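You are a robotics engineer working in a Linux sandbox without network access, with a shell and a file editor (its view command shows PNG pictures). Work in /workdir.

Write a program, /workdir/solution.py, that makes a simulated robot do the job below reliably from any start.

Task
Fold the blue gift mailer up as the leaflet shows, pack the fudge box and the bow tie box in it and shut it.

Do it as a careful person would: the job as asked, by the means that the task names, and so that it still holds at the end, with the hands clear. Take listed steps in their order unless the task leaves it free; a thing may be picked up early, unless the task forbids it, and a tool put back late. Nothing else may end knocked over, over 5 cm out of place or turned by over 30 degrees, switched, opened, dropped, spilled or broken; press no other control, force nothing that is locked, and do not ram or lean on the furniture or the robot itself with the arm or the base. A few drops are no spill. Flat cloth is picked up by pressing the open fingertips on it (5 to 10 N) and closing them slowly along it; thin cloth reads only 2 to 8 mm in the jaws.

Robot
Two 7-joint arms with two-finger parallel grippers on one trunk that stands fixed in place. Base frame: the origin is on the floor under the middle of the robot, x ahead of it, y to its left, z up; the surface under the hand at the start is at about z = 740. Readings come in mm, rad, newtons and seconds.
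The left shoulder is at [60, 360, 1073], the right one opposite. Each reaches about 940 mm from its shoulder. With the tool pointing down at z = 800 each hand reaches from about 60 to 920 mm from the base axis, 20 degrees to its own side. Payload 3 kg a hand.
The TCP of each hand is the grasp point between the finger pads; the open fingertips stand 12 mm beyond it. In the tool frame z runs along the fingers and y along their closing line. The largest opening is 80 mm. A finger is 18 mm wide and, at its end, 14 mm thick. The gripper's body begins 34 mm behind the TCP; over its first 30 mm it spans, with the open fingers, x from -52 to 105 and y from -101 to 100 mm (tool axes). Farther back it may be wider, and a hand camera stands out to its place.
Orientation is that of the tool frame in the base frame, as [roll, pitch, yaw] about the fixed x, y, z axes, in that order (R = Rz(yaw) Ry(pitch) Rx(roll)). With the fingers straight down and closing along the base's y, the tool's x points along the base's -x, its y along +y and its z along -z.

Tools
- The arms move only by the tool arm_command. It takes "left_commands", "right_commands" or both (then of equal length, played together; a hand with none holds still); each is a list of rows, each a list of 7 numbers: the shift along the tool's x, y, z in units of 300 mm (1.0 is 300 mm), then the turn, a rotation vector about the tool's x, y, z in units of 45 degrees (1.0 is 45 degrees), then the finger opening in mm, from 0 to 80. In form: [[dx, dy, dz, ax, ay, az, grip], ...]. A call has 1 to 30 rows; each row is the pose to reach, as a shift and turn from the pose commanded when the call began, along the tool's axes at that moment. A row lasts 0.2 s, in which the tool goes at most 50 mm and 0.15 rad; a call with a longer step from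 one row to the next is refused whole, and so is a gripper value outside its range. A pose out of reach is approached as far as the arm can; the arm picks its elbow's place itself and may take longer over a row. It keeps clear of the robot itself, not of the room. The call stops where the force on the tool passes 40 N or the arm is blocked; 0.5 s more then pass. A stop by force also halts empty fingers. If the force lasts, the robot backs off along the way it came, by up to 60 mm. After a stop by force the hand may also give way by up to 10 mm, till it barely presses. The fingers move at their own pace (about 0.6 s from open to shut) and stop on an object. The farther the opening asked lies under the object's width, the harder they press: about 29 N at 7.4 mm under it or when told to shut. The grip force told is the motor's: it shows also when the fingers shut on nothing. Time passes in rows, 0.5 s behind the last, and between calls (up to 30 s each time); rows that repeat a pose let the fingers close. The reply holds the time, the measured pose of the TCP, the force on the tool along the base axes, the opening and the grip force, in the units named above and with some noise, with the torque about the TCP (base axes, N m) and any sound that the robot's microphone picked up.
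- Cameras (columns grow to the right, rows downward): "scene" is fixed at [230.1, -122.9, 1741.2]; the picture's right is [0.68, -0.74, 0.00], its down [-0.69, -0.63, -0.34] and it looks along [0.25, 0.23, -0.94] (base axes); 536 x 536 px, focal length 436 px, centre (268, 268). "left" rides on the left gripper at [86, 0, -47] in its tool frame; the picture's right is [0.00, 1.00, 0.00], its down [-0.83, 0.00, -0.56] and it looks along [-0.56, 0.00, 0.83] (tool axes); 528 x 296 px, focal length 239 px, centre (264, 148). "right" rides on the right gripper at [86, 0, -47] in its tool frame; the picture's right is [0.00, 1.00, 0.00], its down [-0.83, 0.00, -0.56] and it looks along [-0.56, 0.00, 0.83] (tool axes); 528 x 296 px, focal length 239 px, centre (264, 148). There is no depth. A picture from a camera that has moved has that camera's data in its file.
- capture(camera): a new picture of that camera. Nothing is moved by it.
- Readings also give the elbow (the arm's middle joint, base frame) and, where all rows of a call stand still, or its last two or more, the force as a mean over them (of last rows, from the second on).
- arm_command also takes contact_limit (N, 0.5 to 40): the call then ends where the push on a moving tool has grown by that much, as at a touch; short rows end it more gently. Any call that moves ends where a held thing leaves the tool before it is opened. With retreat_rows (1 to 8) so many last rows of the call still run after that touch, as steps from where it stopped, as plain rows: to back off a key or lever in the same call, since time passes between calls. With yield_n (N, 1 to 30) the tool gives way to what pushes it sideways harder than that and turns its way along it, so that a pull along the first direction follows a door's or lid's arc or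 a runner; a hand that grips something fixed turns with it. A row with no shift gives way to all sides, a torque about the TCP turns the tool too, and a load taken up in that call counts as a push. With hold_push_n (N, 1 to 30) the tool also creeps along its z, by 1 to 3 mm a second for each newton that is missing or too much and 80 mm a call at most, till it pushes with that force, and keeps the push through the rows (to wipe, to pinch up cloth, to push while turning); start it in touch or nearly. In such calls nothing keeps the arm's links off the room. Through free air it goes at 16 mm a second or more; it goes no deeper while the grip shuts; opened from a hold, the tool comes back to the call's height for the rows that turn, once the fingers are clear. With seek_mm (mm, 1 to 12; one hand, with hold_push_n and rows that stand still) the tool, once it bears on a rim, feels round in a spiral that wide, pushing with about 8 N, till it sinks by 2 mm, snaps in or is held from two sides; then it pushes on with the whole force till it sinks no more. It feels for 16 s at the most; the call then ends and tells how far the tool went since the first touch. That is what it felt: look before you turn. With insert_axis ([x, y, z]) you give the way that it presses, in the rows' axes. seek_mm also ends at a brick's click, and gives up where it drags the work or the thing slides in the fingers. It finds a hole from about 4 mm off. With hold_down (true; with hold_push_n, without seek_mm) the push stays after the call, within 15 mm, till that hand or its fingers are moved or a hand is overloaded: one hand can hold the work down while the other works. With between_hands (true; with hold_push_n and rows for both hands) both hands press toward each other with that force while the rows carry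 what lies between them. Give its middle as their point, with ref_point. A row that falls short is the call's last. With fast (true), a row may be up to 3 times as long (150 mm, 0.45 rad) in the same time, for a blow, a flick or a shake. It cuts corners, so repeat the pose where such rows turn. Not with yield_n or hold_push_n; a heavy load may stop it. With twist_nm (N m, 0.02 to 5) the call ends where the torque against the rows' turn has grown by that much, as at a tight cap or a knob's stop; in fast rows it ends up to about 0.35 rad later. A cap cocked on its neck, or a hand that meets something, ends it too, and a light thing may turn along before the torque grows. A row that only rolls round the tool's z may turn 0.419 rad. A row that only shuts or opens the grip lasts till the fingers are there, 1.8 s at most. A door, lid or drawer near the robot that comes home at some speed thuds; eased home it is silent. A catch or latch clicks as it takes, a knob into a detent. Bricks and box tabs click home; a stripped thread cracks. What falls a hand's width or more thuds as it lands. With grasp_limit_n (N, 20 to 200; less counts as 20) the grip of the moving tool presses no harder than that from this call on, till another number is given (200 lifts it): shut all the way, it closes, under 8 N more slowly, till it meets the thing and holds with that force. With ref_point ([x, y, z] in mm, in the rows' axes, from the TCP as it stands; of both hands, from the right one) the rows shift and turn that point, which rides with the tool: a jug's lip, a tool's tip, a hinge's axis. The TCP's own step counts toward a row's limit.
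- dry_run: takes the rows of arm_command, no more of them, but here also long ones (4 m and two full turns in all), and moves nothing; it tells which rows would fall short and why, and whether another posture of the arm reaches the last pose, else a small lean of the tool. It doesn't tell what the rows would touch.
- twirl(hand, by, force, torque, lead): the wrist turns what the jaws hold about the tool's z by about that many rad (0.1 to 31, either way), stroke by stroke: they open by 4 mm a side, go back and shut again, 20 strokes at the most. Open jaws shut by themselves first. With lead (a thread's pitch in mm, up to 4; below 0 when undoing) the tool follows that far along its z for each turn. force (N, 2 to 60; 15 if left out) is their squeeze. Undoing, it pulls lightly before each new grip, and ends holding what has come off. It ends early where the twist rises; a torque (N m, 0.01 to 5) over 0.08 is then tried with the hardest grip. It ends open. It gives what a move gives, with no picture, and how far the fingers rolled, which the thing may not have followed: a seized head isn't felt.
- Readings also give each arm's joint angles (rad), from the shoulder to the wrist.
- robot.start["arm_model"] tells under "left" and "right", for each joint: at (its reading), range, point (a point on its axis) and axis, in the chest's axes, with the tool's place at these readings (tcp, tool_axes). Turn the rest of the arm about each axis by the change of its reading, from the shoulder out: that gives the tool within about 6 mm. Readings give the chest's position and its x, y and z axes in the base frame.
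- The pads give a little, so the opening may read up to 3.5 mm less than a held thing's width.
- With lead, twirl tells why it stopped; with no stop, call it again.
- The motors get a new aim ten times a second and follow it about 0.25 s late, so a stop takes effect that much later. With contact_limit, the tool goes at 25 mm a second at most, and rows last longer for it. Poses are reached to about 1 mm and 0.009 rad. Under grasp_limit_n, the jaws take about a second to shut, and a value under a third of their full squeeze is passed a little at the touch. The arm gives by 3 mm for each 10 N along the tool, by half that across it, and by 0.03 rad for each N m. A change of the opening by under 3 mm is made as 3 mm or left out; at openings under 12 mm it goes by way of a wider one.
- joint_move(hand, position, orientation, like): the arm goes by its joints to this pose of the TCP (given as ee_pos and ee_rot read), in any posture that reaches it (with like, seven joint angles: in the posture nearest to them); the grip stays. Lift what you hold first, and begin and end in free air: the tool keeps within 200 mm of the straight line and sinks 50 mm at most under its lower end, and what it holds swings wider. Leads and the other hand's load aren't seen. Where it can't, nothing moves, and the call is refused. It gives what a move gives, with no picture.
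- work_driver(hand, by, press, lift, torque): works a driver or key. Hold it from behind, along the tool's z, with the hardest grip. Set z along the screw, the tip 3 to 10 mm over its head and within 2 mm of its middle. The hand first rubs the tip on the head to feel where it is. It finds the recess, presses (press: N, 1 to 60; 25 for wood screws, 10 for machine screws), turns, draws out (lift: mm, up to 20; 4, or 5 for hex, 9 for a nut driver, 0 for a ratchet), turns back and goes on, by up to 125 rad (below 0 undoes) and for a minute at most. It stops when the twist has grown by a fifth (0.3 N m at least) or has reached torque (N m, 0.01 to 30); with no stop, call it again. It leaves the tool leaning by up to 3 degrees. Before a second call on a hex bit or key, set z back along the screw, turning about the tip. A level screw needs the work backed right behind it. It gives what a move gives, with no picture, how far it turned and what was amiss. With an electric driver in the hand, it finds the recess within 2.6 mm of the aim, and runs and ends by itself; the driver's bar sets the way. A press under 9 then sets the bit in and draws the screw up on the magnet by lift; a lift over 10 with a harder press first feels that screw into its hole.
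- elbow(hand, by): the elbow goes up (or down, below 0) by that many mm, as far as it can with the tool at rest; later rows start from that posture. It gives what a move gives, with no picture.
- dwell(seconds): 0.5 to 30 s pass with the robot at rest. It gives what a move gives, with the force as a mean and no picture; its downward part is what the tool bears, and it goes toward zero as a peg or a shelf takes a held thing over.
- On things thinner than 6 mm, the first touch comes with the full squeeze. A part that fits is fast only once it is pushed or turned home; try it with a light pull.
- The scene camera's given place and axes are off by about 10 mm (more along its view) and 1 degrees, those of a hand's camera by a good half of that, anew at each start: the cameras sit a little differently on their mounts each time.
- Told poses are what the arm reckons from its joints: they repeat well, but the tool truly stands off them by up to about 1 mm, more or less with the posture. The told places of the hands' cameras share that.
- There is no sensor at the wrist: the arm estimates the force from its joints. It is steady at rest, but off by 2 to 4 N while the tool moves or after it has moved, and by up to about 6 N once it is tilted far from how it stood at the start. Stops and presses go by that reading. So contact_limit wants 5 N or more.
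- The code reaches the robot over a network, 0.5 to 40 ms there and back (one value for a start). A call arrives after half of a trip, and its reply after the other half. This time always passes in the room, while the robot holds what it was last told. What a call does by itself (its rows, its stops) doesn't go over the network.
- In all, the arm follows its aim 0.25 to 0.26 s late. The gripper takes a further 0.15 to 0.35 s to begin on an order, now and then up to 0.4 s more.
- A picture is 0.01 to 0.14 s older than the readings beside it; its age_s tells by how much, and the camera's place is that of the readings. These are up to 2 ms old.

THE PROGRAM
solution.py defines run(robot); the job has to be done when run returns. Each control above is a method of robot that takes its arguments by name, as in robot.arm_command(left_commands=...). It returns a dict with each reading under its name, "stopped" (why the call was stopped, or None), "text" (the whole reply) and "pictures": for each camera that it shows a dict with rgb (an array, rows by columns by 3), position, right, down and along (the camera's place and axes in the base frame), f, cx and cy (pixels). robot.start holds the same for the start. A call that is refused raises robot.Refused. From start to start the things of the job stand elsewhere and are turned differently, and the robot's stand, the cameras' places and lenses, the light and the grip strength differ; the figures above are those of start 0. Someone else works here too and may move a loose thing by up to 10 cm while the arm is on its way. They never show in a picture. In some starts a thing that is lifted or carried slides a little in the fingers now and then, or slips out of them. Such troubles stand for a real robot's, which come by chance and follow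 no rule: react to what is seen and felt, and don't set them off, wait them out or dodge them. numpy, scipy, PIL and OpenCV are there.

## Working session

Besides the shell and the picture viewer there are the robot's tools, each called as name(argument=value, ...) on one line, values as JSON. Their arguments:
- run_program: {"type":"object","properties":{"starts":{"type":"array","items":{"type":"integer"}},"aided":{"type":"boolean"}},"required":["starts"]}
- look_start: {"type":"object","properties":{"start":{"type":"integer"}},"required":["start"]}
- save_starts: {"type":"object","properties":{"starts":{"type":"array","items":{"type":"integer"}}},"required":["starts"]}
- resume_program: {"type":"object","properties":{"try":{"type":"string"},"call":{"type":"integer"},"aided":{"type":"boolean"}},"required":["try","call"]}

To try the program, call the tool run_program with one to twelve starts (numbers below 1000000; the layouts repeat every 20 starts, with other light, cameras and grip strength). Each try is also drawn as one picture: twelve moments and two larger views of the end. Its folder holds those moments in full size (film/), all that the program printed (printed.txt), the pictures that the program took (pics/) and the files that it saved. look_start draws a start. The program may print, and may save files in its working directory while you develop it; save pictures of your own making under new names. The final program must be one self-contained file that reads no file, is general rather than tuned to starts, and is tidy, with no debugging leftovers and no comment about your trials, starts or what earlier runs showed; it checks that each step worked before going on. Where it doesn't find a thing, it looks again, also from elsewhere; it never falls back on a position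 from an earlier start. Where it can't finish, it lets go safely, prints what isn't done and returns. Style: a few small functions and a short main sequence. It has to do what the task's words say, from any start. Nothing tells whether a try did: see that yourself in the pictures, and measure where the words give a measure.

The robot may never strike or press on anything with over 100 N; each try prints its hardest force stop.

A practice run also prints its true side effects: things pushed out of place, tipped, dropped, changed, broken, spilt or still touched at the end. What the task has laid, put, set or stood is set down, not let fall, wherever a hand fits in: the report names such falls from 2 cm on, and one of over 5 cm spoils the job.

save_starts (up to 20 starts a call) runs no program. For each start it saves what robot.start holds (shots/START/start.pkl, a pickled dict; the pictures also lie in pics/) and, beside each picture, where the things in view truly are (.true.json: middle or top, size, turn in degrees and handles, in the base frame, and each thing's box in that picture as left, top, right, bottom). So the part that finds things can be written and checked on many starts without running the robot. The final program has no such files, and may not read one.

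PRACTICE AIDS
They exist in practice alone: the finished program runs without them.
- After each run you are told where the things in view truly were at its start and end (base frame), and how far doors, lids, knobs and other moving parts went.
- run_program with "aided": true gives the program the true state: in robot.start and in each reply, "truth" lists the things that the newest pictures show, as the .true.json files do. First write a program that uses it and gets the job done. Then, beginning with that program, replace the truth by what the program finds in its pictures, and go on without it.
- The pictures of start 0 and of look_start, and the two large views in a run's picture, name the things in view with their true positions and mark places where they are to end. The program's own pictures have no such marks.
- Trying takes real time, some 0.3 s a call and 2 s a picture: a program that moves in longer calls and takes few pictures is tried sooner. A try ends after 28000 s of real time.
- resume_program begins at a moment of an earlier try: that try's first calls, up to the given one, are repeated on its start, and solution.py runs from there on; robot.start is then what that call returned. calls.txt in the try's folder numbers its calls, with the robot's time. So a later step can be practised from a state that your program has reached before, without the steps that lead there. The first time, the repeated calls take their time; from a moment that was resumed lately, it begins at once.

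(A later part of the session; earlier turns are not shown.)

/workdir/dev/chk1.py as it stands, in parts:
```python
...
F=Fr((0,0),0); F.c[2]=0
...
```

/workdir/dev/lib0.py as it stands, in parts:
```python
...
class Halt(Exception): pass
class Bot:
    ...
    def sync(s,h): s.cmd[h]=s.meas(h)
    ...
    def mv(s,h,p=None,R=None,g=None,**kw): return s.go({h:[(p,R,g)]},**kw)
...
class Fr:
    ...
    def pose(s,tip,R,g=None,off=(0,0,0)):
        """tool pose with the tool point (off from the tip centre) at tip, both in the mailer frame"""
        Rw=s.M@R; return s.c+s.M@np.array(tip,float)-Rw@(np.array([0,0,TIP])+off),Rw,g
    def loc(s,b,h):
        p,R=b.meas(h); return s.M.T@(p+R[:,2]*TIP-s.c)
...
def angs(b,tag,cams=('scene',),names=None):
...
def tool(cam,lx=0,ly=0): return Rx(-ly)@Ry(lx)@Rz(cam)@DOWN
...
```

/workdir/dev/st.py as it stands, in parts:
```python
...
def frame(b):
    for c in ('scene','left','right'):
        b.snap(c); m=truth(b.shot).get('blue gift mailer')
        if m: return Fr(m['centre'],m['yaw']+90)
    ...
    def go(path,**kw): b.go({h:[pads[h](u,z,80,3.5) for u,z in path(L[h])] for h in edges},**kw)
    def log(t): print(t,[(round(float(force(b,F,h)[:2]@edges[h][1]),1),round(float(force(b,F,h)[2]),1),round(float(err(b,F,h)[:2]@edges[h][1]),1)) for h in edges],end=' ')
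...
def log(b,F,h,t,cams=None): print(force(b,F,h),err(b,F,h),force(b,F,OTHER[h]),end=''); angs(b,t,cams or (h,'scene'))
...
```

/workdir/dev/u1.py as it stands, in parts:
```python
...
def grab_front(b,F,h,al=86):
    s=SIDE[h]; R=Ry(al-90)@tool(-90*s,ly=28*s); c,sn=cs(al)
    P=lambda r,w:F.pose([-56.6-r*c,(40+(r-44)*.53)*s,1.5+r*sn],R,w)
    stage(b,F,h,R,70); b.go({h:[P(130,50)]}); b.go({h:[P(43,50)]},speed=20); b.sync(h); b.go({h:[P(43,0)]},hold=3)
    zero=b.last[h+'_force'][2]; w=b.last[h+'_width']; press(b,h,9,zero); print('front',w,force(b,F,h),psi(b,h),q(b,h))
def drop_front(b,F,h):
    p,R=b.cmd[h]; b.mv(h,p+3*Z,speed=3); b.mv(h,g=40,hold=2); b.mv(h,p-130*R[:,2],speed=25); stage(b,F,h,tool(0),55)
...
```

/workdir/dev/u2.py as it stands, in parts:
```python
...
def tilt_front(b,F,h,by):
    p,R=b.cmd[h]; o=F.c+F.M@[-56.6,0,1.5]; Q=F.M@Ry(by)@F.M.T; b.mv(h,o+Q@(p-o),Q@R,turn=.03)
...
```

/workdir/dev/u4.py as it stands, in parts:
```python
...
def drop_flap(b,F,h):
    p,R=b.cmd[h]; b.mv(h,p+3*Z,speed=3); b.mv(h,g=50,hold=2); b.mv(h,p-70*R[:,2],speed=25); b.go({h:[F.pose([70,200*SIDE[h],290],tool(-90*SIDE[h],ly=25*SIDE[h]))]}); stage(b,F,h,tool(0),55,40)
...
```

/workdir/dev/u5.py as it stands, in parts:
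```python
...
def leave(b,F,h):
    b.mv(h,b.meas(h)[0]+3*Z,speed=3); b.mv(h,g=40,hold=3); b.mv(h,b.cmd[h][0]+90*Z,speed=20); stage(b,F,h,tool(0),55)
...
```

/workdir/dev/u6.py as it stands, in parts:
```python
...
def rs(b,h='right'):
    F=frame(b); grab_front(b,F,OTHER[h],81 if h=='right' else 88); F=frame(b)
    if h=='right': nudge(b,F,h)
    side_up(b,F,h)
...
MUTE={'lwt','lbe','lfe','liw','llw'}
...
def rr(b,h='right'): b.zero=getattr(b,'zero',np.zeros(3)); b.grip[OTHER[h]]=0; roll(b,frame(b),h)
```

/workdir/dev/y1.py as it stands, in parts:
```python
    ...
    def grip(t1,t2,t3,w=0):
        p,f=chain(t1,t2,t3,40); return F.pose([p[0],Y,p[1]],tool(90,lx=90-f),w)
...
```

resume_program(try="067_start12", call=214, aided=true)

```text
start 12: the program ran to its end; ended at 473 s after 153 calls; force stops 0; side effects: post box front is still touched; post box left side is still touched; post box left inner is still touched; post box right inner is still touched; picture: runs/071_start12/film.png
truly, at the start (base frame, mm): blue gift mailer middle [453.0, 1.0, 741.0], turned -92.0 degrees; fudge box middle [481.0, -343.0, 749.0], turned 102.0 degrees; blue gift mailer inside top [457.0, 1.0, 743.0], turned -92.0 degrees; bow tie box middle [493.0, 328.0, 749.0], turned 135.0 degrees; blue gift mailer left inner wall middle [459.0, 195.0, 741.0], turned to 0.0 degrees (shut 90.0, open 0.0); blue gift mailer left back ear middle [543.0, 114.0, 741.0], turned to 0.0 degrees (shut 90.0, open 0.0); blue gift mailer left wall top middle [458.0, 161.0, 741.0], turned to 0.0 degrees (shut 90.0, open 0.0); blue gift mailer left outer wall middle [457.0, 126.0, 741.0], turned to -0.0 degrees (shut 90.0, open 0.0); blue gift mailer right inner wall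 middle [448.0, -193.0, 741.0], turned to 0.0 degrees (shut 90.0, open 0.0); blue gift mailer left lid wing middle [631.0, 101.0, 741.0], turned to 0.0 degrees (shut 90.0, open 0.0); blue gift mailer right lid wing middle [625.0, -109.0, 741.0], turned to 0.0 degrees (shut 90.0, open 0.0); blue gift mailer right back ear middle [537.0, -116.0, 741.0], turned to 0.0 degrees (shut 90.0, open 0.0); blue gift mailer right wall top middle [449.0, -159.0, 741.0], turned to 0.0 degrees (shut 90.0, open 0.0); blue gift mailer right outer wall middle [450.0, -124.0, 741.0], turned to -0.0 degrees (shut 90.0, open 0.0); blue gift mailer left front ear middle [370.0, 118.0, 741.0], turned to -0.0 degrees (shut 90.0, open 0.0); blue gift mailer back wall middle [541.0, -1.0, 741.0], turned to -0.0 degrees (shut 90.0, open 0.0)
truly, at the end (base frame, mm): blue gift mailer middle [460.0, 3.0, 742.0], turned -92.0 degrees; fudge box middle [481.0, -343.0, 749.0], turned 102.0 degrees; bow tie box middle [493.0, 328.0, 749.0], turned 135.0 degrees; blue gift mailer left inner wall middle [462.0, 74.0, 786.0], turned to 111.8 degrees (shut 90.0, open 0.0); blue gift mailer left front ear middle [430.0, 94.0, 773.0], turned to 89.5 degrees (shut 90.0, open 0.0); blue gift mailer left outer wall middle [463.0, 96.0, 773.0], turned to 89.5 degrees (shut 90.0, open 0.0); blue gift mailer front wall middle [402.0, 5.0, 773.0], turned to 87.7 degrees (shut 90.0, open 0.0); blue gift mailer right front ear middle [423.0, -88.0, 773.0], turned to 84.5 degrees (shut 90.0, open 0.0); blue gift mailer right inner wall middle [456.0, -103.0, 807.0], turned to 72.1 degrees (shut 90.0, open 0.0); blue gift mailer right outer wall middle [455.0, -111.0, 765.0], turned to 49.2 degrees (shut 90.0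, open 0.0); blue gift mailer right wall top middle [455.0, -132.0, 793.0], turned to 38.1 degrees (shut 90.0, open 0.0); blue gift mailer right back ear middle [499.0, -95.0, 778.0], turned to 76.1 degrees (shut 90.0, open 0.0); blue gift mailer back wall middle [526.0, 0.0, 772.0], turned to 70.9 degrees (shut 90.0, open 0.0); blue gift mailer left lid wing middle [558.0, 104.0, 854.0], turned to 0.2 degrees (shut 90.0, open 0.0); blue gift mailer lid middle [554.0, -1.0, 853.0], turned to 0.6 degrees (shut 90.0, open 0.0); blue gift mailer right lid wing middle [544.0, -105.0, 855.0], turned to 15.4 degrees (shut 90.0, open 0.0)
truly, parts that move: blue gift mailer left inner wall turns from 90 (shut) to 0 (open) degrees: 0 at the start, 0 to 112.5 on the way, 111.8 at the end; blue gift mailer left back ear turns from 90 (shut) to 0 (open) degrees: 0 at the start, 0 to 92.2 on the way, 89.4 at the end; blue gift mailer left wall top turns from 90 (shut) to 0 (open) degrees: 0 at the start, -0.6 to 48.1 on the way, 33 at the end; blue gift mailer left outer wall turns from 90 (shut) to 0 (open) degrees: -0 at the start, -0 to 90.4 on the way, 89.5 at the end; blue gift mailer right inner wall turns from 90 (shut) to 0 (open) degrees: 0 at the start, 0 to 122.8 on the way, 72.1 at the end; blue gift mailer left lid wing turns from 90 (shut) to 0 (open) degrees: 0 at the start, 0 to 0.2 on the way, 0.2 at the end; blue gift mailer right lid wing turns from 90 (shut) to 0 (open) degrees: 0 at the start, 0 to 15.4 on the way, 15.4 at the end; blue gift mailer right back ear turns from 90 (shut) to 0 (open) degrees: 0 at the start, 0 to 104.3 on the way, 76.1 at the end
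3.  -0.4  1.1]w10 ([460.0, 1.0, 742.0], -92.0, 0) bw=88 fw=79 l=6 rfe=90 riw=123 row=90 rwt=51
END rr t 378.6
9.9 15.7[-0.5 -0.4 -0.5] [-0.1 -0.2 -0.1] [2.3 1.3 1. ]g7 ([460.0, 2.0, 742.0], -92.0, 0) bw=88 fw=80 l=6 rfe=90 riw=123 row=90 rwt=55
 ([460.0, 3.0, 742.0], -92.0, 0) bw=88 fw=81 l=1 rfe=90 riw=120 row=90 rwt=60
front 2.9 [0.8 0.1 5.4] 57 [-0.8, 1.11, 1.07, 2.48, -1.98, 0.44, 0.21]
[ 2.7 -1.   0. ] [1.7 0.1 0.3] [-2.8  0.8  5.3]tilt ([463.0, 2.0, 742.0], -93.0, 0) bw=88 fw=85 l=1 rfe=90 riw=119 row=90 rwt=61
[-15.2 -89.5  22.1] 9.3[-1.4 -7.7 30.1] [ 1.   0.4 11. ] [ 3.9 -1.3  3.8]palm ([462.0, 3.0, 741.0], -92.0, 0) bw=87 fw=90 l=1 rfe=90 riw=113 row=90 rwt=67
[-14.5 -87.9  21.8] 12.2[-0.7 -3.5 34.2] [ 1.6  1.9 13.2] [ 3.8 -1.3  3.9]palm ([461.0, 4.0, 741.0], -92.0, 0) bw=82 fw=90 l=1 rfe=90 riw=108 rlw=15 row=90 rwt=69
out ([459.0, 3.0, 741.0], -92.0, 0) rfe=80 riw=72 rlw=15 row=51 rwt=38
END rc t 430.0
front 2.9 [0.3 2.6 6.4] 51 [-0.7, 1.02, 1.03, 2.45, -1.75, 0.34, 0.2]
[ 0.3  0.4 -2.4] [0.3 0.4 0.6] [-0.3 -2.2  9.6]44 ([459.0, 2.0, 742.0], -92.0, 0) fw=88 low=27 rbe=76 rfe=85 riw=72 row=49 rwt=38
[-0.2  1.4  1.5] [0.2 1.  0.7] [-0.6 -1.6  9.6]100 ([459.0, 2.0, 741.0], -92.0, 0) fw=88 low=87 l=1 rbe=76 rfe=85 riw=72 row=49 rwt=38
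up ([459.0, 2.0, 741.0], -92.0, 0) bw=70 fw=88 low=45 rbe=76 rfe=85 riw=72 row=49 rwt=38
END ls t 453.9
[-0.4  2.1 -2. ] [ 0.  -0.3 -1. ] [0.5 0.  7.2]2 ([459.0, 2.0, 742.0], -92.0, 0) bw=70 fw=88 low=88 l=1 rbe=76 rfe=85 riw=72 row=49 rwt=38
[0.9 2.7 0. ] [0.3 0.6 0.3] [0.6 0.7 7. ]3 ([459.0, 2.0, 741.0], -92.0, 0) bw=70 fw=88 low=90 l=1 rbe=76 rfe=85 riw=72 row=49 rwt=38
[1.  0.7 1.9] [-0.1  0.3  0.1] [0.8 0.3 6.9]4 ([459.0, 2.0, 741.0], -92.0, 0) bw=70 fw=88 low=88 l=1 rbe=76 rfe=85 riw=72 row=49 rwt=38
[ 0.9 -0.2  1.5] [ 0.6 -0.4  1.2] [1.  0.4 7.2]5 ([459.0, 2.0, 741.0], -92.0, 0) bw=70 fw=88 low=90 l=1 rbe=76 rfe=85 riw=72 row=49 rwt=38
[-2.4  0.8 23.8] [ 0.6 -1.8  9.6] [0.9 0.3 6.3]6 ([459.0, 2.0, 741.0], -92.0, 0) bw=70 fw=88 low=90 rbe=76 rfe=85 riw=72 row=49 rwt=38
[-1.8 -9.4 32.9] [ 0.9 -5.8 12.3] [1.3 1.3 6.7]7 ([459.0, 2.0, 741.0], -92.0, 0) bw=70 fw=88 low=90 l=1 rbe=76 rfe=84 riw=72 rlw=15 row=49 rwt=38
26.7 31.1[ -0.1 -14.2  25.6] [ 0.7 -8.1 11.4] [1.3 2.2 6.3]w10 ([459.0, 2.0, 741.0], -92.0, 0) bw=70 fw=88 low=90 l=1 rbe=76 rfe=84 riw=72 rlw=15 row=49 rwt=38
END lr t 471.3
SHORT left [ 0.6 -7.8 12.3] 0.06 [-0.7, 0.5, 0.5] [-0.712, 1.004, 1.173, 2.367, -1.388, 0.848, 1.438]
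every row is in reach
halted
```

```bash
cd /workdir
sed -n 4,13p runs/071_start12/printed.txt | cut -c1-200; awk '$2>372 && $2<381' runs/071_start12/calls.txt | tr '\n' ';'
```

```text
[0.2 0.4 0.3] [-0.1 -0.7 -0.4] [4.  1.4 8.9]100 ([461.0, 3.0, 741.0], -92.0, 0) bw=75 fw=79 l=1 rbe=88 rfe=88 riw=26 rlw=15 row=86 rwt=8
up ([461.0, 3.0, 742.0], -92.0, 0) bw=75 fw=79 l=1 rbe=76 rfe=80 riw=16 rlw=15 row=44 rwt=1 tf=1
END v1 t 359.6
[ 0.2  0.9 -0.7] [ 0.6 -0.4  0.5] [ 2.2  1.9 10.2]2 ([461.0, 3.0, 742.0], -92.0, 0) bw=75 fw=77 l=1 rfe=89 riw=20 rlw=15 row=87 rwt=4 tf=1
[ 0.2 -0.2 -1. ] [ 0.5 -1.4  0.5] [3.9 0.1 8.3]3 ([460.0, 3.0, 742.0], -92.0, 0) bw=75 fw=77 l=1 rbe=100 rfe=102 riw=32 rlw=15 row=93 rwt=13
[-1.  -1.   0.6] [ 1.3 -1.   1. ] [3.  0.5 9.8]4 ([460.0, 3.0, 741.0], -92.0, 0) bw=75 fw=77 l=1 rfe=107 riw=40 rlw=15 row=94 rwt=31
swing [ 2.4  0.7 11.8] 93 ([460.0, 3.0, 741.0], -92.0, 0) bw=85 fw=77 l=10 rfe=93 riw=40 rlw=15 row=91 rwt=36 tf=-2
[-0.2  1.6  2. ] [ 0.9 -0.2  1.2] [ 1.9  0.1 11.3]5 ([460.0, 3.0, 741.0], -92.0, 0) bw=87 fw=77 l=7 rfe=94 riw=53 rlw=15 row=90 rwt=63 tf=-1
[0.1 3.4 2.2] [ 1.1 -0.3  0.9] [ 1.9  0.5 11.3]6 ([461.0, 3.0, 741.0], -92.0, 0) bw=87 fw=78 l=7 rfe=89 riw=95 rlw=15 row=89 rwt=54 tf=-1
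[3.  5.8 9.1] [1.2 1.4 3.8] [ 2.3  0.2 11.7]7 ([461.0, 3.0, 741.0], -92.0, 0) bw=88 fw=78 l=7 rfe=89 riw=110 rlw=15 row=89 rwt=54 tf=-1
261 373.0 s arm_command;262 373.0 s capture;263 373.0 s capture;264 374.2 s arm_command;265 374.2 s capture;266 374.2 s capture;267 375.3 s arm_command;268 377.6 s arm_command;269 377.6 s capture;270 377.6 s capture;271 378.6 s dwell;272 378.6 s capture;273 380.2 s arm_command;274 380.2 s capture;275 380.2 s capture;276 380.9 s arm_command;
```

```bash
cd /workdir; cat >> dev/u6.py <<'E'
def clamp(b,F,h,g,x=-18):
    b.go({h:[F.pose([x,89.8*SIDE[h],27],tool(0),g)]},speed=3,hold=3); print(b.last[h+'_width'],b.last[h+'_grasp_force'],end=''); log(b,F,h,'clamp',(h,'scene'))
def palm(b,F,h,most=28):
    for i in range(9):
        b.mv(h,b.cmd[h][0]-2.5*Z,speed=1.5,hold=1); heard=b.last.get('heard')
        if b.last[h+'_force'][2]>12: print(b.last[h+'_width'],end=''); log(b,F,h,'',(h,'scene'))
        if heard or b.last[h+'_force'][2]>most: break
    return heard
def rc(b,h='right'):
    o=OTHER[h]; F=frame(b); b.grip[o]=0; clamp(b,F,h,8.5)
    drop_flap(b,F,o); F=frame(b); angs(b,'',('scene',)); grab_front(b,F,o,81); tilt_front(b,F,o,10); log(b,F,h,'tilt',(h,'scene'))
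    ok=palm(b,F,h,29)
    if not ok: b.mv(h,g=12,hold=2); ok=b.last.get('heard'); log(b,F,h,'12',(h,'scene'))
    if not ok: raise Halt()
    leave(b,F,h); drop_front(b,F,o); angs(b,'out',('scene',))
def lr(b): rr(b,'left')
E
dev/go.sh "rc ls lr lc" "dev/u1.py dev/u2.py dev/u3.py dev/u4.py dev/u5.py dev/u6.py"
```

```text
(no output)
```

resume_program(try="071_start12", call=267, aided=true)

```text
start 12: the program ran to its end; ended at 411 s after 42 calls; force stops 0; side effects: post box front is still touched; post box right inner is still touched; picture: runs/072_start12/film.png
truly, at the start (base frame, mm): blue gift mailer middle [453.0, 1.0, 741.0], turned -92.0 degrees; fudge box middle [481.0, -343.0, 749.0], turned 102.0 degrees; blue gift mailer inside top [457.0, 1.0, 743.0], turned -92.0 degrees; bow tie box middle [493.0, 328.0, 749.0], turned 135.0 degrees; blue gift mailer left inner wall middle [459.0, 195.0, 741.0], turned to 0.0 degrees (shut 90.0, open 0.0); blue gift mailer left back ear middle [543.0, 114.0, 741.0], turned to 0.0 degrees (shut 90.0, open 0.0); blue gift mailer left wall top middle [458.0, 161.0, 741.0], turned to 0.0 degrees (shut 90.0, open 0.0); blue gift mailer left outer wall middle [457.0, 126.0, 741.0], turned to -0.0 degrees (shut 90.0, open 0.0); blue gift mailer right inner wall middle [448.0, -193.0, 741.0], turned to 0.0 degrees (shut 90.0, open 0.0); blue gift mailer left lid wing middle [631.0, 101.0, 741.0], turned to 0.0 degrees (shut 90.0, open 0.0); blue gift mailer right lid wing middle [625.0, -109.0, 741.0], turned to 0.0 degrees (shut 90.0, open 0.0); blue gift mailer right back ear middle [537.0, -116.0, 741.0], turned to 0.0 degrees (shut 90.0, open 0.0); blue gift mailer right wall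 top middle [449.0, -159.0, 741.0], turned to 0.0 degrees (shut 90.0, open 0.0); blue gift mailer right outer wall middle [450.0, -124.0, 741.0], turned to -0.0 degrees (shut 90.0, open 0.0); blue gift mailer left front ear middle [370.0, 118.0, 741.0], turned to -0.0 degrees (shut 90.0, open 0.0); blue gift mailer back wall middle [541.0, -1.0, 741.0], turned to -0.0 degrees (shut 90.0, open 0.0)
truly, at the end (base frame, mm): blue gift mailer middle [460.0, -1.0, 741.0], turned -92.0 degrees; fudge box middle [481.0, -343.0, 749.0], turned 102.0 degrees; bow tie box middle [493.0, 328.0, 749.0], turned 135.0 degrees; blue gift mailer right front ear middle [425.0, -89.0, 771.0], turned to 89.6 degrees (shut 90.0, open 0.0); blue gift mailer right outer wall middle [456.0, -94.0, 773.0], turned to 90.1 degrees (shut 90.0, open 0.0); blue gift mailer right inner wall middle [457.0, -86.0, 777.0], turned to 114.6 degrees (shut 90.0, open 0.0); blue gift mailer right wall top middle [457.0, -91.0, 806.0], turned to 62.8 degrees (shut 90.0, open 0.0); blue gift mailer front wall middle [404.0, 2.0, 773.0], turned to 90.4 degrees (shut 90.0, open 0.0); blue gift mailer left front ear middle [432.0, 94.0, 771.0], turned to 81.8 degrees (shut 90.0, open 0.0); blue gift mailer left outer wall middle [465.0, 124.0, 742.0], turned to 0.3 degrees (shut 90.0, open 0.0); blue gift mailer back wall middle [521.0, -3.0, 773.0], turned to 81.9 degrees (shut 90.0, open 0.0); blue gift mailer right lid wing middle [522.0, -108.0, 860.0], turned to 15.4 degrees (shut 90.0, open 0.0); blue gift mailer lid middle [532.0, -3.0, 858.0], turned to 1.0 degrees (shut 90.0, open 0.0); blue gift mailer left lid wing middle [536.0, 102.0, 859.0], turned to 0.2 degrees (shut 90.0, open 0.0); blue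 gift mailer left inner wall middle [468.0, 193.0, 749.0], turned to 14.0 degrees (shut 90.0, open 0.0); blue gift mailer tuck flap middle [542.0, -4.0, 940.0], turned to -0.3 degrees (shut 90.0, open 0.0)
truly, parts that move: blue gift mailer left inner wall turns from 90 (shut) to 0 (open) degrees: 0 at the start, 0 to 14 on the way, 14 at the end; blue gift mailer left back ear turns from 90 (shut) to 0 (open) degrees: 0 at the start, 0 to 76.7 on the way, 76.6 at the end; blue gift mailer left wall top turns from 90 (shut) to 0 (open) degrees: 0 at the start, -0.6 to 0 on the way, -0.6 at the end; blue gift mailer left outer wall turns from 90 (shut) to 0 (open) degrees: -0 at the start, -0 to 0.3 on the way, 0.3 at the end; blue gift mailer right inner wall turns from 90 (shut) to 0 (open) degrees: 0 at the start, 0 to 122.5 on the way, 114.6 at the end; blue gift mailer left lid wing turns from 90 (shut) to 0 (open) degrees: 0 at the start, 0 to 0.2 on the way, 0.2 at the end; blue gift mailer right lid wing turns from 90 (shut) to 0 (open) degrees: 0 at the start, 0 to 15.4 on the way, 15.4 at the end; blue gift mailer right back ear turns from 90 (shut) to 0 (open) degrees: 0 at the start, 0 to 104.3 on the way, 89.9 at the end
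9.3 18.7[2.5 6.6 6.3] [0.9 0.5 1.4] [ 2.7 -2.8 12.3]clamp ([460.0, 1.0, 741.0], -92.0, 0) bw=88 fw=79 l=6 rfe=90 riw=122 row=90 rwt=56
 ([459.0, 0.0, 741.0], -92.0, 0) bw=88 fw=81 l=1 rfe=90 riw=120 row=90 rwt=60
front 2.9 [ 0.1 -1.   6.1] 57 [-0.79, 1.11, 1.08, 2.48, -1.95, 0.44, 0.19]
[2.8 0.7 6.1] [ 1.5 -1.6  0.7] [-2.6  1.8  4. ]tilt ([461.0, -1.0, 741.0], -93.0, 0) bw=88 fw=87 l=1 rfe=90 riw=119 row=90 rwt=61
9.0[ 1.1 -1.5 13.4] [ 1.5 -1.6  3.2] [2.7 0.5 5.6] ([461.0, -1.0, 741.0], -93.0, 0) bw=88 fw=89 l=1 rfe=90 riw=119 row=90 rwt=61
9.0[ 0.2 -2.9 18.9] [ 1.5 -1.6  5.7] [3.1 0.4 5.5] ([461.0, -1.0, 741.0], -93.0, 0) bw=88 fw=89 l=1 rfe=90 riw=119 row=90 rwt=61
9.0[ 2.1 -1.5 21.1] [ 1.3 -1.6  6.4] [3.5 0.4 5.4] ([461.0, -1.0, 741.0], -93.0, 0) bw=88 fw=89 l=1 rfe=90 riw=118 row=90 rwt=61
9.0[ 0.1 -2.6 21.7] [ 1.3 -1.5  6.1] [ 4.4 -1.   7. ] ([461.0, -1.0, 741.0], -92.0, 0) bw=88 fw=90 l=1 rfe=90 riw=118 row=90 rwt=62
9.0[-0.5 -4.1 28.2] [ 1.4 -1.5  8.1] [ 4.5 -1.2  7.3] ([461.0, -1.0, 741.0], -92.0, 0) bw=88 fw=90 l=1 rfe=90 riw=118 row=90 rwt=62
9.0[-1.  -5.  33.1] [ 1.2 -1.4 10.6] [ 4.8 -1.3  7. ] ([461.0, -1.0, 741.0], -92.0, 0) bw=88 fw=90 l=1 rfe=90 riw=115 row=90 rwt=64
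[0.5 2.9 1.1] [ 0.9 -1.2 10.8] [ 2.  -0.9  6.5]12 ([460.0, -1.0, 741.0], -92.0, 0) bw=82 fw=90 l=1 rfe=90 riw=115 rlw=15 row=90 rwt=63
halted
```

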